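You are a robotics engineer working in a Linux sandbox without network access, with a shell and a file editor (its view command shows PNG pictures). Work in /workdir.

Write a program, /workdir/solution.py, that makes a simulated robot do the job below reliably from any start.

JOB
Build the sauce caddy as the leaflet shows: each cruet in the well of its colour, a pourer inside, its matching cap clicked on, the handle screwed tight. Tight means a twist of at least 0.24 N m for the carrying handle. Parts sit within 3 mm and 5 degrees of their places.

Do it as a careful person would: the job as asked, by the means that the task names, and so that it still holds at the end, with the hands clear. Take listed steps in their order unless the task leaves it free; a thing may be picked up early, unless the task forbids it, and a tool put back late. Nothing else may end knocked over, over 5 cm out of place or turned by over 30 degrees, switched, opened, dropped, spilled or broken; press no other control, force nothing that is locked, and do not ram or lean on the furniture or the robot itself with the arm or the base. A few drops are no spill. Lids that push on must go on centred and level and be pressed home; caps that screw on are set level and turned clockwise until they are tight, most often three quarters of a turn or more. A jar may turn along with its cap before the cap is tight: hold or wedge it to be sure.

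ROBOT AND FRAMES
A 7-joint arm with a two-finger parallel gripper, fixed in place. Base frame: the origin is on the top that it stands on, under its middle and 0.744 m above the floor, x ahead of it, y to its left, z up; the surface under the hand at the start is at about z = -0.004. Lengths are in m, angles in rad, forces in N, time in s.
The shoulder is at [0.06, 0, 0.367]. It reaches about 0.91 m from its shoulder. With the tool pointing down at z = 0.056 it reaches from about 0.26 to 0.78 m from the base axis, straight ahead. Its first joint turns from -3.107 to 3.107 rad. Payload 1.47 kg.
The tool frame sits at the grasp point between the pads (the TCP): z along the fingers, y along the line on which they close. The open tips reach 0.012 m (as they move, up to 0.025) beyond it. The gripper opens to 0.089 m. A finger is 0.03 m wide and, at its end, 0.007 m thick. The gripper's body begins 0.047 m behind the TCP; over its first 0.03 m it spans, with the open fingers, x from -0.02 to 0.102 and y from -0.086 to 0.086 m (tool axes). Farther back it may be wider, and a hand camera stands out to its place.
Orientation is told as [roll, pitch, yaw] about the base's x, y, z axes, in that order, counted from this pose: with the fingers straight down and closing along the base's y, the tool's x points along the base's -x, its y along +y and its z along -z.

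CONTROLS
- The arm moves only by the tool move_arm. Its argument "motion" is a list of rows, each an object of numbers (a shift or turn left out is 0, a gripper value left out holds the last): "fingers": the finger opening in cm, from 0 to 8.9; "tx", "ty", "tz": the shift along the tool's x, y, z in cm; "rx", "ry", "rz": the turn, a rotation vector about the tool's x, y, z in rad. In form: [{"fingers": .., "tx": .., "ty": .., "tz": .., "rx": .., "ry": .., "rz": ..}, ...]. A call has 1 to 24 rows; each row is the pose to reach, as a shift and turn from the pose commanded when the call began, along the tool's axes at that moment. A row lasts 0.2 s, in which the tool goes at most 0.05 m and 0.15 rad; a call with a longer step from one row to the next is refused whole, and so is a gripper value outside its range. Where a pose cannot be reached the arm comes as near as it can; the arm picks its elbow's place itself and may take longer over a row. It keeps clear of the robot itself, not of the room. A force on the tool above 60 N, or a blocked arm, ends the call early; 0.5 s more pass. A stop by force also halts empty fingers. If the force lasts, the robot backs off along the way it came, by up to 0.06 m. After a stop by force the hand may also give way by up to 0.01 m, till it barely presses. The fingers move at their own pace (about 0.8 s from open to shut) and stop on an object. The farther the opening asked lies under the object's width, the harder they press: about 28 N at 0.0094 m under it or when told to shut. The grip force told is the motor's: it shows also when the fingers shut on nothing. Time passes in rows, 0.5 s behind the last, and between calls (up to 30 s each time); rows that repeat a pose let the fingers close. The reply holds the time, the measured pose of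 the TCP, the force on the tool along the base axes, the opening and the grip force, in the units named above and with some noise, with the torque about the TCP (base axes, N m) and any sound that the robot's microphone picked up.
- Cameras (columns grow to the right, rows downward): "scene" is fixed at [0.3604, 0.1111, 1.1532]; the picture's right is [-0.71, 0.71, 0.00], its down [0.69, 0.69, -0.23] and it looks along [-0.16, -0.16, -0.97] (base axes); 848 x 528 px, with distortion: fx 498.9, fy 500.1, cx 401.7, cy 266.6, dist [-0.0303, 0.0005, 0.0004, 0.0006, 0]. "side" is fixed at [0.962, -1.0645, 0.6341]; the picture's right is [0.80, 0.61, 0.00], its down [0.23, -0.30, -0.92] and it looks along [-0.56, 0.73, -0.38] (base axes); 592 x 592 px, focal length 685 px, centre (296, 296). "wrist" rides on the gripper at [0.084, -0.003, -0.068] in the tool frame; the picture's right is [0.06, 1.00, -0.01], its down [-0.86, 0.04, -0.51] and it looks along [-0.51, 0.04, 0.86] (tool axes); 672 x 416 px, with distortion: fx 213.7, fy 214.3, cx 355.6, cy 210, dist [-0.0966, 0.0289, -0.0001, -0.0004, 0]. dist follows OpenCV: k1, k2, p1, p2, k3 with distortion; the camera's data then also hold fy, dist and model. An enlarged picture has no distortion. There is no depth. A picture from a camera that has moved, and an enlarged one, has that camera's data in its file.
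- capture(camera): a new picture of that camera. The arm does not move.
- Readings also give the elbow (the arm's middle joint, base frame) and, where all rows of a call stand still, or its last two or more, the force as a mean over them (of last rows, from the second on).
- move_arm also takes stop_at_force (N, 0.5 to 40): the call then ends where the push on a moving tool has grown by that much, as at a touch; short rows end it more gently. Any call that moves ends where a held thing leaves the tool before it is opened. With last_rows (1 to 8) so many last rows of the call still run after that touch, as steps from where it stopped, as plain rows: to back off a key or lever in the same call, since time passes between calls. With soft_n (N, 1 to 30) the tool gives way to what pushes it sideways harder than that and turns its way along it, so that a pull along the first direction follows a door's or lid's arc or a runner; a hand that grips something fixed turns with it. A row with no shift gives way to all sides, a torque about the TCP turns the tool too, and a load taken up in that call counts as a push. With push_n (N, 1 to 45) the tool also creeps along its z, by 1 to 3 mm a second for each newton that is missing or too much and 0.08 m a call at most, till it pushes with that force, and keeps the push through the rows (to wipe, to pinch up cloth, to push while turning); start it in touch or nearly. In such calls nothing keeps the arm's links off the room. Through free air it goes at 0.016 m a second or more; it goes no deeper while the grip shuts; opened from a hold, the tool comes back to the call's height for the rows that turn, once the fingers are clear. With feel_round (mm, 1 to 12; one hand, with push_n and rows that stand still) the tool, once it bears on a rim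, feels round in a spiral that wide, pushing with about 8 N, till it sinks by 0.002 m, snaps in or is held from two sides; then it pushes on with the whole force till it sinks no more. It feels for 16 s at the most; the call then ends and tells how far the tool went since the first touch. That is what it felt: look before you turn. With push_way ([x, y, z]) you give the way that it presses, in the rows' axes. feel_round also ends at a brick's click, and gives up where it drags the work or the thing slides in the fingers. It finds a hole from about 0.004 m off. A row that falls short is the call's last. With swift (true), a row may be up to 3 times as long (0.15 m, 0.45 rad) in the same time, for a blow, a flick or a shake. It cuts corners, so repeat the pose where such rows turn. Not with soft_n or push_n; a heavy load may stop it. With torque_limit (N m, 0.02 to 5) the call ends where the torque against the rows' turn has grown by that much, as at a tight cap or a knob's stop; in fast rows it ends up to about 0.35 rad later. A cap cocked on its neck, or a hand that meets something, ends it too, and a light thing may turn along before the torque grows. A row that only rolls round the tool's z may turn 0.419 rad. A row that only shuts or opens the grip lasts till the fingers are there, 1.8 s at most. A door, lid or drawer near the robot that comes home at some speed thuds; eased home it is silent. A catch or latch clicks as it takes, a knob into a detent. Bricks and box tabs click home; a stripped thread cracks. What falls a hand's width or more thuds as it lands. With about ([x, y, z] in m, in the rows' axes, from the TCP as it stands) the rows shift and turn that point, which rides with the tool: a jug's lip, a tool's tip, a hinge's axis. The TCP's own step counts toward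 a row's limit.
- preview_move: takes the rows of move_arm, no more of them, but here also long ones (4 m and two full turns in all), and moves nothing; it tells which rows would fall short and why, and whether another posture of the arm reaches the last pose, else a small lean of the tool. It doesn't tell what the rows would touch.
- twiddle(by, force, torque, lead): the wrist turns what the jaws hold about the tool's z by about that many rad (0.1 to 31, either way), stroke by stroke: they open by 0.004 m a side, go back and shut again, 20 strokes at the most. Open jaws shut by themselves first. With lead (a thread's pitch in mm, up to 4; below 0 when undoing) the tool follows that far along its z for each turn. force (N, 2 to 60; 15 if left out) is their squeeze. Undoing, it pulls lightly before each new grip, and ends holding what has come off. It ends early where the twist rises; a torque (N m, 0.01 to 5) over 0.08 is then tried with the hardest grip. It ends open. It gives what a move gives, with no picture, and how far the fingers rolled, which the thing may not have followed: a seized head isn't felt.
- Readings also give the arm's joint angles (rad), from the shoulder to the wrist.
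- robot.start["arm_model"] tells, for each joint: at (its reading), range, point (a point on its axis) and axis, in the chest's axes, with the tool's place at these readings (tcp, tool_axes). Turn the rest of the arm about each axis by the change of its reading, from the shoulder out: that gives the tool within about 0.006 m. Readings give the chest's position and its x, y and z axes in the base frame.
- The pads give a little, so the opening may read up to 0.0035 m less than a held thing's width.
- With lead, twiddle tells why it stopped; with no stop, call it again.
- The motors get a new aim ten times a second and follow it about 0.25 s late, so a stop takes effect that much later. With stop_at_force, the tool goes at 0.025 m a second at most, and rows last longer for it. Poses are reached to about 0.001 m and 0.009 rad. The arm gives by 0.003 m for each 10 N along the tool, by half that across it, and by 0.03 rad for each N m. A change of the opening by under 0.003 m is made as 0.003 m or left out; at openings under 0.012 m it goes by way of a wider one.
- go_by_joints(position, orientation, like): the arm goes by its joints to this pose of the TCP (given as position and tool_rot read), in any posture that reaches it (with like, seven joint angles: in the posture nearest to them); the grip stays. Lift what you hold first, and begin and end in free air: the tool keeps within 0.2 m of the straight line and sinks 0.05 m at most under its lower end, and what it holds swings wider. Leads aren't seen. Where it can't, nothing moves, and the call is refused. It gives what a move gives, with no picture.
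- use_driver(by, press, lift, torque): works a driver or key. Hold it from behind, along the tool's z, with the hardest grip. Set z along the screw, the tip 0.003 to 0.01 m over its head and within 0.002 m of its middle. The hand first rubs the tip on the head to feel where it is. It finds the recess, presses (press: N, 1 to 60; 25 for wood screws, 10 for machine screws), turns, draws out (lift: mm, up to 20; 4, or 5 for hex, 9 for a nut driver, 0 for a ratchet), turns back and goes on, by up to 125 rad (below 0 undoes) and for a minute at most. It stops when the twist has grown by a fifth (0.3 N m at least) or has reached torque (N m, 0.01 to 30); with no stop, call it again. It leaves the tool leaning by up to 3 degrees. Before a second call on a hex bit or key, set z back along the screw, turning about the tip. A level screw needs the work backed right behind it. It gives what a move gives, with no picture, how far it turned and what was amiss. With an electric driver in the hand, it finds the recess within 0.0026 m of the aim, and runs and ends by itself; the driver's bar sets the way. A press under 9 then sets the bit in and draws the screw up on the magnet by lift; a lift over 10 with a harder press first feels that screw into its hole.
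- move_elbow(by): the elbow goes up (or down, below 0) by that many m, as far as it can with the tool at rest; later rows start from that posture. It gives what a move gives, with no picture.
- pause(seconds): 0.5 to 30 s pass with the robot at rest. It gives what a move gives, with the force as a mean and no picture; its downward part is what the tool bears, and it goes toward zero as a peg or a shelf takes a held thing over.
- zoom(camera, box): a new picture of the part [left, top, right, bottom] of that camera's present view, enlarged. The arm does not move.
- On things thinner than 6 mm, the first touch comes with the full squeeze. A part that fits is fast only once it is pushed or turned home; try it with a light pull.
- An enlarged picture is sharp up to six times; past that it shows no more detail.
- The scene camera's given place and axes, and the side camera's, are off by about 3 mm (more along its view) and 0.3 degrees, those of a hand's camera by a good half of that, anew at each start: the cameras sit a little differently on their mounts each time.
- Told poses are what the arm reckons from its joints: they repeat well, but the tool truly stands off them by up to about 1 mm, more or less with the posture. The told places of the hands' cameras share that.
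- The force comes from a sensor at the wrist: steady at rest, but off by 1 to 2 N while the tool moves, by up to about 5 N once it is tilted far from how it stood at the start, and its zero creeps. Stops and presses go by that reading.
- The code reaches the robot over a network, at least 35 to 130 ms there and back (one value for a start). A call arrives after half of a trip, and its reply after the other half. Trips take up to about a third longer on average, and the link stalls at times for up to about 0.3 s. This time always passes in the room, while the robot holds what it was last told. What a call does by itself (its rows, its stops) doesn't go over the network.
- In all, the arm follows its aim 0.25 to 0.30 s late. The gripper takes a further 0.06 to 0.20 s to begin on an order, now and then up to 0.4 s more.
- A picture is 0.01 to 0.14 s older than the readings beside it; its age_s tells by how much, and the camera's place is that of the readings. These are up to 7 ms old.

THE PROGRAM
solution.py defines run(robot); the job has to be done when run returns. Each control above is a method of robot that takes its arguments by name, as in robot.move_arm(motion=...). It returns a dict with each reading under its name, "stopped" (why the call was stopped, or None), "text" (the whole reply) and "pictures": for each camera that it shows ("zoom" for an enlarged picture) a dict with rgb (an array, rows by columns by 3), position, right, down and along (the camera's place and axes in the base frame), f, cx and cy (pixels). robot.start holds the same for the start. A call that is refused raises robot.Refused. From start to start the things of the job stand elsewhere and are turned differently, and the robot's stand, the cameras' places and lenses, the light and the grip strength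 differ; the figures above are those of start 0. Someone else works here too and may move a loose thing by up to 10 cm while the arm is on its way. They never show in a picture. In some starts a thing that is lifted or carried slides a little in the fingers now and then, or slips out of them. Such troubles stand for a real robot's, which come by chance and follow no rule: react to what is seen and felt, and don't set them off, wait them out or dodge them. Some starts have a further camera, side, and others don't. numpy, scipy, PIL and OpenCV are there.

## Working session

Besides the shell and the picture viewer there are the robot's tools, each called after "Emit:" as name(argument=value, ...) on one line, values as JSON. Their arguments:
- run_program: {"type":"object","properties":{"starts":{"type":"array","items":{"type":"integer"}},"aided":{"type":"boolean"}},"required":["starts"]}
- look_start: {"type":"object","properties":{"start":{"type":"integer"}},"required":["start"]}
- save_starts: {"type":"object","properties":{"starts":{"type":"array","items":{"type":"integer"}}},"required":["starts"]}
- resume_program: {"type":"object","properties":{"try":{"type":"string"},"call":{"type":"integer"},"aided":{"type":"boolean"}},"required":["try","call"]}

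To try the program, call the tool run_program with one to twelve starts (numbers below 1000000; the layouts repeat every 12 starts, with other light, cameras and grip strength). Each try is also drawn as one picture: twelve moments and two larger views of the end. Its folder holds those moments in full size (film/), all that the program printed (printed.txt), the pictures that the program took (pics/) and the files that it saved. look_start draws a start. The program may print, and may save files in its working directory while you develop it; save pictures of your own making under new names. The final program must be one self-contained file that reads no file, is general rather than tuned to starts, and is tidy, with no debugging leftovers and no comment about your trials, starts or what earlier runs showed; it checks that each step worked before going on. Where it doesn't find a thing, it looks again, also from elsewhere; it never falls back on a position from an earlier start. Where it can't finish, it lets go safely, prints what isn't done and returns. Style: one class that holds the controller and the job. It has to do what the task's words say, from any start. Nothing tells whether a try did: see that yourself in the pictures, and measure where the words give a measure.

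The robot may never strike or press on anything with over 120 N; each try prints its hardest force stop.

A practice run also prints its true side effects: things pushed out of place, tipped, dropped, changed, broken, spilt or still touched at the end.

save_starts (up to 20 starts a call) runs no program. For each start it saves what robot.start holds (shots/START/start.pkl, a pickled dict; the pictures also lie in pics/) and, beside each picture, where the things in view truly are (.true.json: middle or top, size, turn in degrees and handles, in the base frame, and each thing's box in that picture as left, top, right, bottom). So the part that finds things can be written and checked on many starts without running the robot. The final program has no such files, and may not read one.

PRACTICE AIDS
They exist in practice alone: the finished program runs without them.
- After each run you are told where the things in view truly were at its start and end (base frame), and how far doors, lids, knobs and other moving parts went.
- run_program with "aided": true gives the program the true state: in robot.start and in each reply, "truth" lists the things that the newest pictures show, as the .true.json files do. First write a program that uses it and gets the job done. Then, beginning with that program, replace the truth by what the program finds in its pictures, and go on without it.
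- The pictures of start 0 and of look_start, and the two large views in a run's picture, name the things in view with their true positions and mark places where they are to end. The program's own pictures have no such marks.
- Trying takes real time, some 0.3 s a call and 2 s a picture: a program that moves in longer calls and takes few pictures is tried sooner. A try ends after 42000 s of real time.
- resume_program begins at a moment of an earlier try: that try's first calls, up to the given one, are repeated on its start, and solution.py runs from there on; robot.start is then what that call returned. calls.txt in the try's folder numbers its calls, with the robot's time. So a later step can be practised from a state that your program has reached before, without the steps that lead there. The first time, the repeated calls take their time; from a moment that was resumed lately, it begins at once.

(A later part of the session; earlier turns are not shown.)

```bash
cd /workdir && cat runs/012_start0/log.txt | head -120; cat /tmp/t.py
```

```text
 312.9 #235 . m1  P[0.284, 0.102, 0.159, 0.005, 0.005] g55.2 F [0.0, -0.5, 0.1] Mz 0.00 q -1.4 -1.0 1.5 2.7 -2.0 -1.1 1.8 ;  
 313.9 #236 . m11  P[0.284, 0.102, 0.159, 2.083, -0.005] g55.2 F [-0.4, 0.0, 0.4] Mz 0.00 q -1.6 -0.2 1.8 2.5 -2.8 -0.6 -1.5 ;  
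 316.7 #237 . m1  P[0.283, 0.102, 0.156, 2.091, -0.005] g55.2 F [0.0, -0.3, 0.1] Mz 0.00 q -1.6 -0.2 1.9 2.5 -2.8 -0.6 -1.5 ;  
 317.5 #239 . m1  P[0.284, 0.101, 0.156, 2.087, -0.003] g36.3 F [3.0, -1.1, 0.1] Mz 0.03 q -1.6 -0.2 1.9 2.5 -2.8 -0.6 -1.5 ;  
 318.9 #240 . m24 {'push_n': 4, 'torque_limit': 0.08} P[0.284, 0.102, 0.156, 0.516, 0.005] g36.3 F [2.9, -0.3, 5.1] Mz 0.03 q -1.4 -1.2 1.5 2.7 -1.8 -1.3 2.3 ;  
 327.1 #240 TOT 3.77 0.1557
 327.1 #241 . m12  P[0.284, 0.101, 0.156, 2.184, -0.002] g36.3 F [1.2, -1.3, 11.2] Mz -0.03 q -1.6 -0.2 1.9 2.5 -2.8 -0.6 -1.4 ;  
 330.1 #242 . m1  P[0.284, 0.101, 0.156, 2.184, -0.002] g36.3 F [2.1, -0.9, 7.3] Mz 0.01 q -1.6 -0.2 1.9 2.5 -2.8 -0.6 -1.4 ;  
 330.9 #243 . m1  P[0.284, 0.101, 0.156, 2.184, -0.002] g36.3 F [2.2, -0.9, 7.0] Mz 0.00 q -1.6 -0.2 1.9 2.5 -2.8 -0.6 -1.4 ;  
 331.8 #244 . m24 {'push_n': 4, 'torque_limit': 0.08} P[0.284, 0.102, 0.155, 0.604, 0.004] g36.3 F [3.4, -0.9, 4.6] Mz 0.04 q -1.4 -1.2 1.5 2.7 -1.9 -1.3 2.4 ;  
 340.0 #244 TOT 7.5 0.1553
 340.0 #245 . m12  P[0.284, 0.102, 0.156, 2.185, -0.0] g36.3 F [2.3, -1.7, 8.0] Mz -0.03 q -1.6 -0.2 1.9 2.5 -2.8 -0.6 -1.3 ;  
 343.0 #246 . m1  P[0.284, 0.102, 0.156, 2.185, -0.0] g36.3 F [2.4, -1.9, 7.9] Mz -0.01 q -1.6 -0.2 1.9 2.5 -2.8 -0.6 -1.3 ;  
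 343.8 #247 . m1  P[0.284, 0.102, 0.156, 2.185, -0.0] g36.3 F [2.4, -1.9, 7.9] Mz -0.02 q -1.6 -0.2 1.9 2.5 -2.8 -0.6 -1.3 ;  
 344.6 #248 . m24 {'push_n': 4, 'torque_limit': 0.08} P[0.284, 0.101, 0.155, 0.602, 0.003] g36.3 F [4.8, -2.4, 4.7] Mz 0.03 q -1.4 -1.2 1.5 2.7 -1.9 -1.2 2.4 ;  
 352.4 #248 TOT 11.19 0.1552
 352.4 #249 . m12  P[0.284, 0.101, 0.156, 2.182, -0.0] g36.3 F [1.5, -0.2, 7.3] Mz 0.03 q -1.7 -0.2 2.0 2.5 -2.8 -0.6 -1.3 ;  
 355.4 #250 . m1  P[0.284, 0.101, 0.156, 2.179, -0.0] g36.3 F [2.8, -3.5, 9.4] Mz -0.03 q -1.7 -0.2 2.0 2.5 -2.8 -0.6 -1.3 ;  
 356.2 #251 . m1  P[0.284, 0.101, 0.156, 2.177, -0.0] g36.3 F [2.8, -3.3, 8.6] Mz -0.01 q -1.7 -0.2 2.0 2.5 -2.8 -0.6 -1.3 ;  
 357.0 #252 . m24 {'push_n': 4, 'torque_limit': 0.08} P[0.284, 0.102, 0.155, 0.6, 0.002] g36.3 F [5.7, -1.7, 1.4] Mz 0.04 q -1.4 -1.1 1.5 2.7 -1.9 -1.2 2.4 ;  
 365.2 #252 TOT 14.864 0.1551
 365.2 #253 . m12  P[0.284, 0.101, 0.156, 2.178, 0.003] g36.3 F [2.3, -3.2, 8.6] Mz 0.00 q -1.7 -0.2 2.0 2.5 -2.8 -0.6 -1.3 ;  
 368.2 #254 . m1  P[0.284, 0.101, 0.156, 2.18, 0.003] g36.3 F [2.2, -3.5, 8.9] Mz -0.02 q -1.7 -0.2 2.0 2.5 -2.8 -0.6 -1.3 ;  
 369.0 #255 . m1  P[0.284, 0.101, 0.156, 2.18, 0.003] g36.3 F [2.3, -3.3, 8.9] Mz -0.02 q -1.7 -0.2 2.0 2.5 -2.8 -0.6 -1.3 ;  
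 369.9 #256 . m24 {'push_n': 4, 'torque_limit': 0.08} P[0.284, 0.102, 0.155, -1.752, 0.002] g36.3 F [3.8, -2.4, 5.5] Mz 0.01 q -1.4 -0.7 1.5 2.6 -2.1 -0.9 0.2 ;  
 378.1 #257 . m24 {'push_n': 4, 'torque_limit': 0.08} P[0.284, 0.102, 0.155, 0.607, 0.002] g36.3 F [6.3, -2.5, 3.5] Mz 0.03 q -1.4 -1.1 1.5 2.7 -1.9 -1.2 2.4 ;  
 383.5 #257 TOT 18.533 0.1548
 383.5 #258 . m12  P[0.284, 0.101, 0.156, 2.173, 0.001] g36.3 F [2.2, -3.4, 9.0] Mz -0.01 q -1.7 -0.2 2.0 2.5 -2.8 -0.6 -1.3 ;  
 386.5 #259 . m1  P[0.284, 0.102, 0.156, 2.167, 0.004] g36.3 F [1.4, -4.1, 9.5] Mz -0.03 q -1.7 -0.2 2.0 2.5 -2.8 -0.6 -1.3 ;  
 387.3 #260 . m1  P[0.284, 0.102, 0.156, 2.167, 0.004] g36.3 F [1.4, -4.2, 9.5] Mz -0.01 q -1.7 -0.2 2.0 2.5 -2.8 -0.6 -1.3 ;  
 388.1 #261 . m24 {'push_n': 4, 'torque_limit': 0.08} P[0.284, 0.102, 0.155, -1.758, -0.0] g36.3 F [4.7, -3.3, 5.0] Mz 0.02 q -1.4 -0.7 1.5 2.6 -2.1 -0.9 0.2 ;  
 393.5 #262 . m24 {'push_n': 4, 'torque_limit': 0.08} P[0.284, 0.102, 0.154, 0.591, 0.003] g36.3 F [5.3, -2.6, 3.9] Mz 0.03 q -1.4 -1.2 1.5 2.7 -1.9 -1.2 2.3 ;  
 398.9 #262 TOT 22.214 0.1544
 398.9 #263 . m12  P[0.284, 0.102, 0.155, 2.176, 0.005] g36.3 F [1.1, -4.0, 12.4] Mz -0.02 q -1.7 -0.2 2.0 2.5 -2.8 -0.6 -1.3 ;  
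 401.9 #264 . m1  P[0.284, 0.102, 0.155, 2.176, 0.005] g36.3 F [2.9, -3.3, 4.5] Mz 0.01 q -1.7 -0.2 2.0 2.5 -2.8 -0.6 -1.3 ;  
 402.7 #265 . m1  P[0.284, 0.102, 0.155, 2.176, 0.005] g36.3 F [2.8, -3.3, 4.7] Mz 0.01 q -1.7 -0.2 2.0 2.5 -2.8 -0.6 -1.3 ;  
 403.6 #266 . m24 {'push_n': 4, 'torque_limit': 0.08} P[0.284, 0.102, 0.155, -1.757, 0.0] g36.3 F [4.6, -2.9, 5.5] Mz 0.04 q -1.4 -0.7 1.5 2.6 -2.1 -0.9 0.2 ;  
 410.6 #267 . m24 {'push_n': 4, 'torque_limit': 0.08} P[0.284, 0.102, 0.154, 0.606, 0.003] g36.3 F [4.5, -2.6, 5.4] Mz 0.04 q -1.4 -1.2 1.5 2.7 -1.9 -1.2 2.4 ;  
 417.6 #267 TOT 25.909 0.1541
 417.6 #268 . m12  P[0.284, 0.102, 0.155, 2.175, 0.004] g36.3 F [3.1, -3.0, 6.9] Mz 0.04 q -1.6 -0.2 2.0 2.5 -2.8 -0.6 -1.3 ;  
 420.6 #269 . m1  P[0.284, 0.101, 0.155, 2.169, 0.003] g36.3 F [3.4, -2.8, 5.1] Mz 0.00 q -1.7 -0.2 2.0 2.5 -2.8 -0.6 -1.3 ;  
 421.4 #270 . m1  P[0.284, 0.101, 0.155, 2.169, 0.003] g36.3 F [3.6, -3.2, 4.6] Mz 0.01 q -1.7 -0.2 2.0 2.5 -2.8 -0.6 -1.3 ;  
 422.2 #271 . m24 {'push_n': 4, 'torque_limit': 0.08} P[0.284, 0.102, 0.154, -1.761, -0.0] g36.3 F [3.8, -1.4, 3.1] Mz -0.01 q -1.4 -0.7 1.5 2.6 -2.1 -0.9 0.2 ;  
 430.0 #272 . m24 {'push_n': 4, 'torque_limit': 0.08} P[0.284, 0.101, 0.154, 0.591, 0.004] g36.3 F [6.8, -1.3, 4.5] Mz 0.02 q -1.4 -1.2 1.5 2.7 -1.9 -1.2 2.3 ;  
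 435.4 #272 TOT 29.598 0.154
 435.4 #273 . m1  P[0.284, 0.102, 0.154, 0.595, 0.004] g55.2 F [0.3, -0.8, -0.1] Mz 0.01 q -1.4 -1.2 1.5 2.7 -1.9 -1.2 2.3 ;  
 437.0 #274 . m8  P[0.282, 0.102, 0.153, -2.543, 0.003] g55.2 F [0.4, -0.7, 0.1] Mz 0.02 q -1.4 -0.4 1.6 2.6 -2.4 -0.7 -0.3 ;  
 439.2 #275 . m1  P[0.284, 0.102, 0.156, -2.543, 0.005] g55.2 F [0.3, -0.9, -0.3] Mz 0.02 q -1.4 -0.4 1.6 2.6 -2.4 -0.7 -0.3 ;  
 440.0 #276 . m1  P[0.284, 0.102, 0.156, -2.544, -0.004] g36.3 F [0.1, -1.1, 0.5] Mz 0.02 q -1.4 -0.5 1.6 2.6 -2.4 -0.7 -0.3 ;  
 441.6 #277 . m1  P[0.284, 0.102, 0.156, -2.544, -0.002] g36.3 F [-1.3, -1.4, 7.0] Mz 0.01 q -1.4 -0.5 1.6 2.6 -2.4 -0.7 -0.3 ;  
 442.4 #278 . m1  P[0.284, 0.102, 0.156, -2.544, -0.002] g36.3 F [-2.7, -1.9, 13.7] Mz 0.01 q -1.4 -0.5 1.6 2.6 -2.4 -0.7 -0.3 ;  
 443.3 #279 . m1  P[0.284, 0.102, 0.156, -2.544, -0.002] g36.3 F [-3.0, -0.3, 20.2] Mz 0.02 q -1.4 -0.5 1.6 2.6 -2.4 -0.7 -0.3 ;  
 444.1 #280 . m1  P[0.284, 0.102, 0.156, -2.544, -0.002] g36.3 F [-3.0, -2.5, 26.2] Mz 0.02 q -1.4 -0.5 1.6 2.6 -2.4 -0.7 -0.3 ;  
 444.9 #281 . m1  P[0.284, 0.102, 0.156, -2.52, -0.002] g36.3 F [-3.1, -2.2, 26.2] Mz 0.04 q -1.4 -0.5 1.6 2.6 -2.4 -0.7 -0.3 ;  
 445.7 #281 ANG 0.0236 [0.07 0.08 0.04] [-3.1 -2.2 26.2]
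 445.7 #282 . m1  P[0.284, 0.102, 0.156, -2.503, -0.002] g36.3 F [-1.6, -0.4, 25.2] Mz 0.04 q -1.4 -0.5 1.6 2.6 -2.4 -0.7 -0.2 ;  
 446.5 #282 ANG 0.0406 [0.06 0.1 0.04] [-1.6 -0.4 25.2]
 446.5 #283 . m1  P[0.284, 0.102, 0.156, -2.48, 0.0] g36.3 F [-1.7, -0.5, 25.0] Mz 0.04 q -1.4 -0.5 1.6 2.6 -2.4 -0.7 -0.2 ;  
 447.3 #283 ANG 0.0636 [0.06 0.09 0.04] [-1.7 -0.5 25.0]
 447.3 #284 . m1  P[0.284, 0.102, 0.156, -2.461, 0.0] g36.3 F [-3.1, -2.3, 26.0] Mz 0.04 q -1.4 -0.5 1.6 2.6 -2.4 -0.7 -0.2 ;  
 448.1 #284 ANG 0.0826 [0.04 0.09 0.04] [-3.1 -2.3 26.0]
 448.1 #285 . m1  P[0.284, 0.102, 0.156, -2.438, 0.002] g36.3 F [-3.0, -1.9, 22.6] Mz -0.02 q -1.4 -0.5 1.6 2.6 -2.4 -0.7 -0.2 ;  
 448.9 #285 ANG 0.1058 [0.16 -0.02 -0.02] [-3.0 -1.9 22.6]
 448.9 #286 . m1  P[0.284, 0.102, 0.155, -2.416, 0.002] g36.3 F [-2.4, -1.1, 22.6] Mz 0.04 q -1.4 -0.5 1.6 2.6 -2.4 -0.7 -0.2 ;  
 449.7 #286 ANG 0.1275 [0.02 0.12 0.04] [-2.4 -1.1 22.6]
 449.7 #287 . m1  P[0.284, 0.102, 0.155, -2.398, 0.002] g36.3 F [-1.1, 0.5, 22.1] Mz 0.03 q -1.4 -0.5 1.6 2.6 -2.3 -0.7 -0.2 ;  
 450.5 #287 ANG 0.1456 [0.01 0.12 0.03] [-1.1 0.5 22.1]
 450.5 #288 . m1  P[0.284, 0.102, 0.155, -2.379, 0.002] g36.3 F [-2.2, -1.4, 22.5] Mz 0.04 q -1.4 -0.5 1.6 2.6 -2.3 -0.7 -0.2 ;  
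 451.4 #288 ANG 0.1645 [0.01 0.12 0.04] [-2.2 -1.4 22.5]
 451.4 #289 . m1  P[0.284, 0.102, 0.155, -2.362, 0.002] g36.3 F [-0.8, 0.3, 21.8] Mz 0.05 q -1.4 -0.5 1.6 2.6 -2.3 -0.7 -0.2 ;  
 452.1 #289 ANG 0.1816 [-0.04 0.08 0.05] [-0.8 0.3 21.8]
 452.1 #290 . m1  P[0.284, 0.102, 0.155, -2.339, 0.002] g36.3 F [-0.3, 0.2, 21.4] Mz 0.04 q -1.4 -0.5 1.6 2.6 -2.3 -0.7 -0.1 ;  
 453.0 #290 ANG 0.2045 [0.12 -0.04 0.04] [-0.3 0.2 21.4]
 453.0 #291 . m1  P[0.284, 0.102, 0.155, -2.321, 0.002] g36.3 F [-0.2, -0.1, 21.3] Mz 0.05 q -1.4 -0.5 1.6 2.6 -2.3 -0.7 -0.1 ;  
 453.8 #291 ANG 0.2226 [0.0 0.11 0.05] [-0.2 -0.1 21.3]
 453.8 #292 . m1  P[0.284, 0.102, 0.155, -2.296, 0.002] g36.3 F [-0.3, -0.4, 21.7] Mz 0.04 q -1.4 -0.5 1.6 2.6 -2.3 -0.7 -0.1 ;  
 454.6 #292 ANG 0.2479 [0.11 0.1 0.04] [-0.3 -0.4 21.7]
 454.6 #293 . m1  P[0.284, 0.102, 0.155, -2.281, -0.002] g36.3 F [-0.5, -0.3, 21.7] Mz 0.03 q -1.4 -0.5 1.6 2.6 -2.3 -0.7 -0.1 ;  
 455.4 #293 ANG 0.2623 [0.06 0.14 0.03] [-0.5 -0.3 21.7]
 455.4 #294 . m1  P[0.284, 0.102, 0.155, -2.258, -0.002] g36.3 F [-0.9, -0.2, 21.6] Mz 0.00 q -1.4 -0.5 1.6 2.6 -2.3 -0.7 -0.1 ;  
 456.2 #294 ANG 0.2853 [0.06 0.11 0.0] [-0.9 -0.2 21.6]
 456.2 #295 . m1  P[0.284, 0.102, 0.155, -2.241, 0.0] g36.3 F [-1.1, -0.3, 21.7] Mz 0.05 q -1.4 -0.5 1.6 2.6 -2.3 -0.7 -0.1 ;  
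 457.0 #295 ANG 0.3025 [0.16 -0.03 0.05] [-1.1 -0.3 21.7]
 457.0 #296 . m1  P[0.284, 0.102, 0.155, -2.216, 0.0] g36.3 F [-1.2, -0.1, 21.6] Mz 0.05 q -1.4 -0.5 1.6 2.6 -2.3 -0.7 -0.1 ;  
 457.9 #296 ANG 0.3275 [0.17 0.0 0.05] [-1.2 -0.1 21.6]
 457.9 #297 . m1  P[0.284, 0.102, 0.155, -2.199, 0.0] g36.3 F [-0.9, -0.3, 21.8] Mz 0.04 q -1.4 -0.5 1.6 2.6 -2.3 -0.7 -0.1 ;  
 458.7 #297 ANG 0.3451 [0.02 0.12 0.04] [-0.9 -0.3 21.8]
 458.7 #298 . m1  P[0.284, 0.102, 0.155, -2.18, 0.0] g36.3 F [-1.2, -0.4, 21.7] Mz 0.05 q -1.4 -0.6 1.6 2.6 -2.3 -0.8 -0.0 ;  
 459.5 #298 ANG 0.3635 [0.14 -0.03 0.05] [-1.2 -0.4 21.7]
 459.5 #299 . m1  P[0.284, 0.102, 0.155, -2.159, 0.0] g36.3 F [-0.9, 0.1, 21.2] Mz 0.04 q -1.4 -0.6 1.6 2.6 -2.3 -0.8 -0.0 ;  
 460.3 #299 ANG 0.3845 [0.12 -0.01 0.04] [-0.9 0.1 21.2]
 460.3 #300 . m1  P[0.284, 0.102, 0.155, -2.142, 0.0] g36.3 F [-0.3, -0.1, 20.9] Mz 0.05 q -1.4 -0.6 1.5 2.6 -2.3 -0.8 -0.0 ;  
 461.1 #300 ANG 0.4021 [0.04 0.16 0.05] [-0.3 -0.1 20.9]
 461.1 #301 . m1  P[0.284, 0.102, 0.155, -2.12, -0.0] g36.3 F [-0.6, -0.1, 21.1] Mz 0.00 q -1.4 -0.6 1.5 2.6 -2.3 -0.8 0.0 ;  
 461.9 #301 ANG 0.4241 [0.03 0.12 0.0] [-0.6 -0.1 21.1]
 461.9 #302 . m1  P[0.284, 0.102, 0.155, -2.101, 0.0] g36.3 F [-0.8, -0.6, 20.7] Mz 0.04 q -1.4 -0.6 1.5 2.6 -2.3 -0.8 0.0 ;  
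 462.7 #302 ANG 0.4423 [0.17 -0.01 0.04] [-0.8 -0.6 20.7]
 462.7 #303 . m1  P[0.284, 0.102, 0.155, -2.079, 0.0] g36.3 F [-1.0, -0.8, 20.9] Mz 0.02 q -1.4 -0.6 1.5 2.6 -2.3 -0.8 0.0 ;  
 463.5 #303 ANG 0.4643 [0.16 -0.01 0.02] [-1.0 -0.8 20.9]
 463.5 #304 . m1  P[0.284, 0.102, 0.155, -2.058, 0.0] g36.3 F [-1.2, -0.6, 21.3] Mz 0.04 q -1.4 -0.6 1.5 2.6 -2.2 -0.8 0.1 ;  
 464.4 #304 ANG 0.4853 [0.12 0.0 0.04] [-1.2 -0.6 21.3]
 464.4 #305 . m1  P[0.284, 0.102, 0.155, -2.04, 0.0] g36.3 F [-0.8, -0.3, 21.1] Mz 0.05 q -1.4 -0.6 1.5 2.6 -2.2 -0.8 0.1 ;  
 465.2 #305 ANG 0.5035 [0.04 0.12 0.05] [-0.8 -0.3 21.1]
 465.2 #306 . m1  P[0.284, 0.102, 0.155, -2.019, 0.0] g36.3 F [-0.6, 0.0, 21.0] Mz 0.05 q -1.4 -0.6 1.5 2.6 -2.2 -0.8 0.1 ;  
 466.0 #306 ANG 0.5245 [0.05 0.13 0.05] [-0.6 0.0 21.0]
 466.0 #307 . m1  P[0.284, 0.102, 0.155, -2.002, 0.0] g36.3 F [-0.7, -0.4, 20.8] Mz 0.05 q -1.4 -0.6 1.5 2.6 -2.2 -0.8 0.1 ;  
 466.8 #307 ANG 0.5417 [0.17 -0.01 0.05] [-0.7 -0.4 20.8]
 466.8 #308 . m1  P[0.284, 0.102, 0.155, -1.981, 0.0] g36.3 F [-0.5, -0.9, 20.8] Mz 0.03 q -1.4 -0.6 1.5 2.6 -2.2 -0.8 0.1 ;  
 467.6 #308 ANG 0.5627 [0.16 -0.01 0.03] [-0.5 -0.9 20.8]
 467.6 #309 . m1  P[0.284, 0.102, 0.155, -1.953, 0.0] g36.3 F [-0.4, -0.6, 21.1] Mz 0.05 q -1.4 -0.6 1.5 2.6 -2.2 -0.8 0.1 ;  
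 468.4 #309 ANG 0.5908 [0.15 -0.05 0.05] [-0.4 -0.6 21.1]
 468.4 #310 . m1  P[0.284, 0.102, 0.155, -1.935, 0.0] g36.3 F [-0.2, -0.3, 20.9] Mz 0.05 q -1.4 -0.6 1.5 2.6 -2.2 -0.8 0.1 ;  
 469.2 #310 ANG 0.6086 [0.0 0.09 0.05] [-0.2 -0.3 20.9]
 469.2 #311 . m1  P[0.284, 0.102, 0.155, -1.918, 0.0] g36.3 F [-0.5, -0.2, 21.1] Mz 0.05 q -1.4 -0.6 1.5 2.6 -2.2 -0.8 0.1 ;  
 470.0 #311 ANG 0.6258 [0.15 0.0 0.05] [-0.5 -0.2 21.1]
 470.0 #312 . m1  P[0.284, 0.102, 0.155, -1.897, 0.0] g36.3 F [-0.5, 0.2, 21.2] Mz 0.04 q -1.4 -0.6 1.5 2.6 -2.2 -0.8 0.2 ;  
 470.8 #312 ANG 0.6468 [0.14 -0.04 0.04] [-0.5 0.2 21.2]
 470.8 #313 . m1  P[0.284, 0.102, 0.155, -1.876, 0.0] g36.3 F [-0.3, 0.3, 20.5] Mz 0.05 q -1.4 -0.6 1.5 2.6 -2.2 -0.8 0.2 ;  
 471.6 #313 ANG 0.6678 [0.15 0.03 0.05] [-0.3 0.3 20.5]
 471.6 #314 . m1  P[0.284, 0.102, 0.155, -1.859, 0.0] g36.3 F [-0.6, -0.6, 21.0] Mz 0.05 q -1.4 -0.6 1.5 2.6 -2.2 -0.8 0.2 ;  
def _resumed(robot,run,call=None):
    SN=_pickle.load(open('/workdir/runs/%s/states.pkl'%run,'rb'))
    key=max(k for k in SN if k!='ov' and k<=call); a,d=_pickle.loads(SN[key])
    b=CaddyBuilder.__new__(CaddyBuilder); vars(b).update(d); b.robot=robot; b.base=b.parts[0]; b.overviews=SN['ov']; _B[0]=b; b.read(robot.start); _N[0]=call
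    return b,a
def _run(robot):
    s,a=_resumed(robot,'011_start0',234)
    def roll(by,step,**k):
        n=int(abs(by)/step)+1; T=s.tool
        return s.follow([T@s.frame(turn=by*i/n*UP) for i in range(1,n+1)],**k)
    w=.0325*s.scale; s.set_fingers(w+.02); z=s.tool[2,3]-.002; tot=0
    for k in range(8):
        roll(-2.36-s.reply['joint angles'][6],.4)
        s.follow([s.tool_pose([*s.base.pose[:2,3],z],s.stance(s.tool)[3])])
        if k==0: s.look(s.base.pose[:3,3]+.1*UP,.14)
        s.set_fingers(w-.01); q=s.reply['joint angles'][6]
        roll(4.71,.1 if k>3 else .2,push_n=4,torque_limit=.08); tot+=s.reply['joint angles'][6]-q; s.log('TOT',tot,s.tool[2,3])
        if s.reply['stopped']: break
    s.set_fingers(w+.02); roll(-1.5708*round((s.reply['joint angles'][6]+1.5)/1.5708),.4); s.follow([s.tool_pose([*s.base.pose[:2,3],z],s.stance(s.tool)[3])]); s.set_fingers(w-.01)
    start=s.tool[:2,3].copy(); zero=np.array(s.reply['contact_force'])
    for _ in range(8):
        F=np.array(s.reply['contact_force'])-zero
        if F[2]>20: break
        s.follow([s.frame(np.r_[start-s.tool[:2,3]+.0002*F[:2],-.002])@s.tool])
    y0=s.stance(s.tool)[3]
    for k in range(40):
        roll(.02,.1); s.log('ANG',s.stance(s.tool)[3]-y0,s.reply['moment'],s.reply['contact_force'])
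        if 'heard' in s.reply: break
    s.set_fingers(w+.02); s.move(s.raised(s.tool,.08))
```

```bash
cd /workdir && wc src/* && cat src/10_head.py src/20_arm.py
```

```text
  109   760  5550 src/10_head.py
  201  1251 11301 src/20_arm.py
  369  2644 22106 src/30_vision.py
  113   719  6838 src/40_survey.py
  230  1171 12051 src/50_job.py
 1022  6545 57846 total
"""Builds the sauce caddy: sleeve, cruets, guard, handle, pourers and caps, in the leaflet's order.

Every part is a set of turned solids whose edges are fitted to enlarged pictures of the wrist
camera. Poses are 4 x 4 matrices in the base frame; a part's origin is the middle of its foot.
"""
import re
from types import SimpleNamespace

import cv2
import numpy as np
from scipy import ndimage
from scipy.optimize import linear_sum_assignment
from scipy.spatial import ConvexHull
from scipy.spatial.transform import Rotation

COLOURS = ("green", "red", "yellow", "black", "white")
FIFTH = 2 * np.pi / 5

# The kit's proportions in mm; its true size is measured. A solid has an outer wall and a bore,
# both as (radius, height) from the foot up, and the circles that show as edges (rims).
WELL_CIRCLE = 58.0
WELLS = [(WELL_CIRCLE * np.cos(k * FIFTH), WELL_CIRCLE * np.sin(k * FIFTH)) for k in range(5)]
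SHAPES = {
    "base": [dict(wall=[(88.5, 0), (88.5, 16), (87.4, 18)], rims=[(87.8, 17.6)]),
             dict(wall=[(4, 18), (4, 72.5), (2.8, 74)], rims=[(2.8, 74)])]
            + [dict(at=at, wall=[(26.3, 18), (26.3, 25)], bore=[(21.8, 18), (21.8, 23.7), (23.2, 25)],
                    rims=[(26.3, 18), (26.3, 25), (21.8, 18), (21.8, 23.7)]) for at in WELLS],
    "guard": [dict(wall=[(11, 0), (11, 16)], bore=[(4.5, 0), (4.5, 16)], rims=[(10.9, 16), (4.5, 16)])]
             + [dict(at=at, wall=[(26.8, 0), (26.8, 5.1)], bore=[(23, 0), (23, 5.1)],
                     rims=[(26.8, 5.1), (23, 5.1)]) for at in WELLS],
    "sleeve": [dict(wall=[(9, 0), (9, 25.5), (8.5, 26)], bore=[(4.65, 0), (4.65, 24.8), (5.7, 26)],
                    rims=[(9, 0.8), (8.8, 25.8), (4.65, 24.8)])],
    "cruet": [dict(wall=[(20, 0), (21, 1.5), (21, 46.5), (19.9, 50), (11.8, 60), (11.8, 76)],
                   bore=[(8.2, 20), (8.2, 74.7), (9.4, 76)],
                   rims=[(20.9, 1.4), (11.7, 75.7), (8.2, 74.7)])],
    "pourer": [dict(wall=[(7.7, 0), (7.7, 10), (11.4, 10), (11.4, 18), (4.8, 18), (2.9, 29)],
                    rims=[(7.7, 1), (11.4, 10), (11.4, 18), (4.8, 18), (2.9, 29), (1.4, 29)])],
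    "cap": [dict(wall=[(16, 0), (16, 31.5), (14.5, 33)], bore=[(13, 0), (12.3, 1), (12.3, 30)],
                 rims=[(16, 0.3), (12.3, 1), (15.8, 31.7)])],
    "handle": [dict(wall=[(14, 0), (14, 4), (8, 9), (8, 62), (10, 62), (16.8, 70), (16.8, 82), (11.7, 90)],
                    bore=[(5, 0), (4.3, 1), (4.3, 20)], rims=[(14, 0), (14, 4), (10, 62), (11.7, 90)])],
}
# The ways a part can rest on the table: its axis' tilt in degrees, and the height (mm) of its plainest edges.
RESTS = {
    "base": [(0, 24)],
    "guard": [(0, 5)],
    "sleeve": [(0, 25.5), (90, 9)],
    "cruet": [(0, 75.3), (90, 21)],
    "pourer": [(0, 18), (68, 10), (90, 11), (128, 8)],
    "cap": [(0, 32), (90, 16), (180, 32.5)],
    "handle": [(87.5, 15), (0, 90), (180, 90)],
}
# Paint against the table beside it: redness, yellowness and lightness, as logarithms of ratios.
PAINTS = {"green": (-0.4, 0.15, -0.45), "red": (0.65, 0.45, -0.45), "yellow": (0.17, 0.95, -0.15),
          "black": (0.0, 0.05, -0.75), "white": (0.0, 0.07, 0.25)}
# Heights in mm over a part's foot: where it is gripped (and how wide it is there) and how low the fingertips go.
# seat is the height of its foot in the finished caddy; from entry above that it can touch what it goes onto.
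HANDLING = {
    "sleeve": SimpleNamespace(grip=17, width=18, tips=8, seat=18, entry=56),
    "cruet": SimpleNamespace(grip=38, width=42, tips=28, seat=18, entry=7),
    "guard": SimpleNamespace(grip=12, width=22, tips=6.5, seat=44, entry=30),
    "handle": SimpleNamespace(grip=76, width=32.5, tips=62, seat=60, entry=14),
    "pourer": SimpleNamespace(grip=14, width=22.8, tips=7, seat=84, entry=10),
    "cap": SimpleNamespace(grip=23, width=32, tips=14, seat=82, entry=25),
}
STEPS = ([("sleeve", None)] + [("cruet", colour) for colour in COLOURS] + [("guard", None), ("handle", None)]
         + [("pourer", colour) for colour in COLOURS] + [("cap", colour) for colour in COLOURS])
# The least score of a fit that is believed.
PLAIN = {"base": 0.38, "guard": 0.55, "sleeve": 0.5, "cruet": 0.45, "pourer": 0.5, "cap": 0.5, "handle": 0.45}

SHOULDER = np.array([0.06, 0.0])
FINGERS_DOWN = np.diag([-1.0, 1.0, -1.0, 1.0])
UP = np.array([0.0, 0.0, 1.0])
LOOKOUT_HEIGHT = 0.35
WIDEST = 0.089
# A finger's stretches: from and to how far behind its tip, and how thick.
FINGER = ((0, 0.017, 0.007), (0.017, 0.04, 0.0115), (0.04, 0.054, 0.018), (0.054, 0.067, 0.028))
CORNERS = np.array([(x, y, z) for x in (0, 1) for y in (0, 1) for z in (0, 1)])


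class CaddyBuilder:
    """The arm's controller, its eyes and the job."""

    def __init__(self, robot):
        self.robot = robot
        self.parts, self.base, self.wells = [], None, {}
        self.held = self.grip = None
        self.read(robot.start)
        self.mount_fix, self.scale, self.table = np.eye(4), 1.0, -0.004
        self.first_view = self.view_of(robot.start["pictures"]["wrist"])
        self.overviews = []

    # ------------------------------------------------------------------ geometry

    @staticmethod
    def frame(shift=(0, 0, 0), turn=(0, 0, 0)):
        pose = np.eye(4)
        pose[:3, :3] = cv2.Rodrigues(np.array(turn, float))[0]
        pose[:3, 3] = shift
        return pose

    @staticmethod
    def apply(pose, points):
        return np.asarray(points) @ pose[:3, :3].T + pose[:3, 3]

    @staticmethod
    def wrap(angle, period=2 * np.pi):
        return (angle + period / 2) % period - period / 2

    @staticmethod
    def bearing(position):
        return np.arctan2(position[1] - SHOULDER[1], position[0] - SHOULDER[0])

    def tool_pose(self, position, twist, lean=0.0):
        """At twist 0 the camera is on the side away from the robot; a lean above 0 raises the camera."""
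        yaw = self.bearing(position) + np.pi - twist
        return self.frame(position, yaw * UP) @ FINGERS_DOWN @ self.frame(turn=(0, lean, 0))

    def stance(self, pose):
        """A tool pose as x, y, z, twist and lean."""
        twist = self.wrap(self.bearing(pose[:3, 3]) + np.pi - np.arctan2(-pose[0, 1], pose[1, 1]))
        return np.array([*pose[:3, 3], twist, np.arctan2(pose[2, 0], -pose[2, 2])])

    def raised(self, pose, by):
        return self.frame(by * UP) @ pose

    def backed(self, pose, by):
        return pose @ self.frame(-by * UP)

    # ------------------------------------------------------------------ the arm

    def read(self, reply):
        self.reply, self.gap = reply, reply["grip_width"]
        turn = Rotation.from_euler("xyz", reply["tool_rot"]).as_rotvec()
        self.tool = self.frame(reply["position"], turn) @ FINGERS_DOWN
        if self.held:
            self.held.pose = self.tool @ self.grip

    def rows(self, poses, opening=None):
        rows, turn = [], np.zeros(3)
        for step in np.linalg.inv(self.tool) @ np.array(poses):
            short = Rotation.from_matrix(step[:3, :3]).as_rotvec()
            long = short * (1 - 2 * np.pi / max(np.linalg.norm(short), 1e-9))
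            turn = short if np.linalg.norm(short - turn) < np.pi else long
            values = np.r_[100 * step[:3, 3], turn].round(6).tolist()
            rows.append(dict(zip(("tx", "ty", "tz", "rx", "ry", "rz"), values)))
            if opening is not None:
                rows[-1]["fingers"] = round(100 * float(np.clip(opening, 0, WIDEST)), 3)
        return rows

    def follow(self, poses, opening=None, **options):
        """Moves through the poses, one a row, and tells whether the tool got to the last."""
        for first in range(0, len(poses), 24):
            batch = poses[first:first + 24]
            self.read(self.robot.move_arm(motion=self.rows(batch, opening), **options))
            if self.reply["stopped"] or np.linalg.norm((self.tool - batch[-1])[:3] * [0.1, 0.1, 0.1, 1]) > 0.007:
                return False
        return True

    def path(self, start, goal, step=0.045):
        """Poses a row apart between two stances, on a straight line that bends round the robot."""
        stances = np.linspace(start, goal, 200)
        spokes = stances[:, :2] - SHOULDER
        radii = np.linalg.norm(spokes, axis=1, keepdims=True)
        stances[:, :2] = SHOULDER + spokes * np.maximum(1, min(radii[0, 0], radii[-1, 0], 0.3) / radii)
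        steps = np.diff(stances, axis=0)
        turns = np.hypot(np.diff(self.bearing(stances.T)) - steps[:, 3], steps[:, 4])
        gone = np.r_[0, np.cumsum(np.maximum(np.linalg.norm(steps[:, :3], axis=1) / step, turns / 0.13))]
        marks = np.linspace(0, gone[-1], int(gone[-1]) + 2)[1:]
        stances = np.column_stack([np.interp(marks, gone, column) for column in stances.T])
        return [self.tool_pose(stance[:3], *stance[3:]) for stance in stances]

    def move(self, goal, step=0.045, opening=None, **options):
        return self.follow(self.path(self.stance(self.tool), self.stance(goal), step), opening, **options)

    def set_fingers(self, opening):
        self.follow([self.tool], opening)

    def route(self, start, goal):
        """Up, across and down, no higher than it takes to pass over what stands in the way."""
        start, goal = self.stance(start), self.stance(goal)
        points, boxes = self.obstacles(self.held), self.hand_boxes(self.gap if self.held else WIDEST)
        if self.held:
            load = self.apply(np.linalg.inv(self.tool), self.surface(self.held))
            boxes = np.r_[boxes, [[load.min(0), load.max(0)]]]
        lowest = max(start[2], goal[2], self.table + 0.1 + boxes[:, 1, 2].max())
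        for height in np.arange(lowest, max(lowest, 0.3) + 0.01, 0.02):
            begin, end = (np.r_[stance[:2], height, stance[3:]] for stance in (start, goal))
            if self.clearance(self.path(begin, end, 0.02), boxes, points).min() > 0.015:
                break
        return [self.path(start, begin), self.path(begin, end), self.path(end, goal)]

    def reachable(self, poses):
        keep = np.unique(np.linspace(0, len(poses) - 1, 24).round().astype(int))
        reply = self.robot.preview_move(motion=self.rows([poses[k] for k in keep]))
        return not re.search(r"would fall short: row", reply["text"])

    def travel(self, goal, opening=None):
        for leg in self.route(self.tool, goal):
            if abs(leg[-1] - self.tool).max() > 0.01 and not self.move(leg[-1], opening=opening):
                return False
        return True

    def get_ready(self):
        """Brings the hand ahead of the robot, high up, with the elbow up and the wrist untwisted."""
        start = self.stance(self.tool)
        start[3] = self.reply["joint angles"][6] + self.wrap(start[3] - self.reply["joint angles"][6])
        ahead = [0.33, 0.0, LOOKOUT_HEIGHT]
        self.follow(self.path(start, np.r_[start[:2], LOOKOUT_HEIGHT, start[3:]])
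                    + self.path(np.r_[start[:2], LOOKOUT_HEIGHT, start[3:]], np.r_[ahead, 0, 0]), WIDEST)
        self.unwind()

    def unwind(self):
        """Takes the posture with the elbow over the line to the hand; the hand stays where it is."""
        orientation = Rotation.from_matrix((self.tool @ FINGERS_DOWN)[:3, :3]).as_euler("xyz")
        like = [self.bearing(self.tool[:3, 3]), -0.3, 0, 2.4, 0, 1.1, self.stance(self.tool)[3]]
        self.read(self.robot.go_by_joints(position=self.tool[:3, 3].tolist(), orientation=orientation.tolist(),
                                          like=[float(angle) for angle in like]))

    # ------------------------------------------------------------------ room for the hand

    @staticmethod
    def tip_reach(gap):
        """How far the fingertips, which swing on links, reach beyond the tool's origin."""
        return np.sqrt(0.055 ** 2 - (gap / 2 - 0.0085) ** 2) - 0.03

    def finger_boxes(self, gap):
        """The fingers with their links, and the palm, as boxes (low and high corner in the tool's frame)."""
        tip = self.tip_reach(gap)
        finger = np.array([[(-0.015, gap / 2, tip - far), (0.015, gap / 2 + thick, tip - near)]
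                           for near, far, thick in FINGER])
        return np.sort(np.r_[finger, finger * [1, -1, 1], [[(-0.02, -0.045, -0.085), (0.03, 0.045, -0.047)]]], axis=1)

    def hand_boxes(self, gap):
        """The fingers, followed by the bulky boxes: the outer links, the camera, the gripper's body and the wrist."""
        bulge = 0.054 + 0.36 * gap
        return np.r_[self.finger_boxes(gap),
                     [[(-0.018, -bulge, -0.085), (0.018, bulge, self.tip_reach(gap) - 0.066)],
                      [(0.02, -0.032, -0.11), (0.112, 0.032, -0.044)],
                      [(-0.055, -0.05, -0.17), (0.07, 0.05, -0.072)],
                      [(-0.055, -0.055, -0.3), (0.055, 0.055, -0.17)]]]

    def surface(self, part):
        """Points spread over a part's outside."""
        points = []
        for solid in SHAPES[part.kind]:
            wall, (x, y) = np.array(solid["wall"]), solid.get("at", (0, 0))
            between = np.arange(wall[0, 1] + 8, wall[-1, 1], 10)
            for radius, height in [*wall, *zip(np.interp(between, wall[:, 1], wall[:, 0]), between)]:
                angle = np.linspace(0, 2 * np.pi, 6 + int(radius / 2), endpoint=False)
                points.append(np.column_stack([x + radius * np.cos(angle), y + radius * np.sin(angle),
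                                               np.full_like(angle, height)]))
        return self.apply(part.pose, np.vstack(points) * self.scale * 1e-3)

    def obstacles(self, but=None):
        return np.vstack([self.surface(part) for part in self.parts if part is not but])

    @staticmethod
    def clearance(poses, boxes, points):
        """For each tool pose, how far the boxes stay from the points (below 0: how deep they cut in)."""
        middles, halves = boxes.mean(1), (boxes[:, 1] - boxes[:, 0]) / 2
        low, high = boxes.min((0, 1)) - 0.04, boxes.max((0, 1)) + 0.04
        least = []
        for pose in poses:
            local = (points - pose[:3, 3]) @ pose[:3, :3]
            outside = abs(local[((local > low) & (local < high)).all(1), None] - middles) - halves
            distances = np.linalg.norm(np.maximum(outside, 0), axis=2) + np.minimum(outside.max(2), 0)
            least.append(distances.min(initial=0.04))
        return np.array(least)

    def doubt(self, poses, boxes):
        """For each tool pose, how far the hand goes where walls or foreign things might stand."""
        corners = (boxes[-4:, :1] + CORNERS * (boxes[-4:, 1:] - boxes[-4:, :1])).reshape(-1, 3)
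        corners = corners @ np.swapaxes(poses[:, :3, :3], 1, 2) + poses[:, None, :3, 3]
        free = corners[..., 2] > 0.2
        for view in self.overviews:
            free |= self.in_sight(view, corners) & (self.sample(view.bare, self.project(view, corners)) > 0.5)
        beyond = (corners[..., :2] @ self.work_area[:, :2].T + self.work_area[:, 2]).max((1, 2))
        sunk = self.table + 0.008 - corners[..., 2].min(1)
        return 0.25 * (~free).sum(1) + 30 * np.maximum(beyond - 0.035, 0) + np.where(sunk > 0, np.inf, 0)

    def awkwardness(self, poses, opening, part, back):
        """What speaks against each tool pose at a part; back(pose, by) gives the way out of it."""
        poses, boxes, points = np.array(poses), self.hand_boxes(opening), self.obstacles(part)
        twist, lean = np.array([self.stance(pose)[3:] for pose in poses]).T
        wrist = np.linalg.norm(poses[:, :2, 3] - 0.25 * poses[:, :2, 2] - SHOULDER, axis=1)
        cost = (self.doubt(poses, boxes) + 3 * abs(lean) + 0.05 * abs(twist) + 2 * np.maximum(abs(twist) - 2.4, 0)
                + 40 * np.maximum(0.21 - wrist, 0) + 40 * np.maximum(wrist - 0.66, 0))
        cost[abs(twist) > 2.9] = np.inf
        open_to_us = np.isfinite(cost)
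        room = np.min([self.clearance([back(pose, by) for pose in poses[open_to_us]], boxes, points)
                       for by in (0, 0.03, 0.06)], axis=0)
        cost[open_to_us] += np.where(room < 0.001, np.inf, 5 * np.maximum(1 - room / 0.02, 0) ** 2)
        return cost

    def best_pose(self, poses, opening, part, back, hover, extra=0.0):
        """The least awkward of the tool poses that the arm can reach, coming from hover (m) away."""
        cost = self.awkwardness(poses, opening, part, back) + extra
        for _ in range(25):
            if not np.isfinite(cost.min()):
                break
            pose = poses[cost.argmin()]
            over = back(pose, hover)
            way = sum(self.route(self.tool, over), []) + self.path(self.stance(over), self.stance(pose), 0.02)
            if self.reachable(way):
                return pose
            cost += 1.5 * np.exp(-np.linalg.norm(np.array(poses) - pose, axis=(1, 2)) ** 2 / 0.2)
            cost[[other is pose for other in poses]] = np.inf
        return None
```

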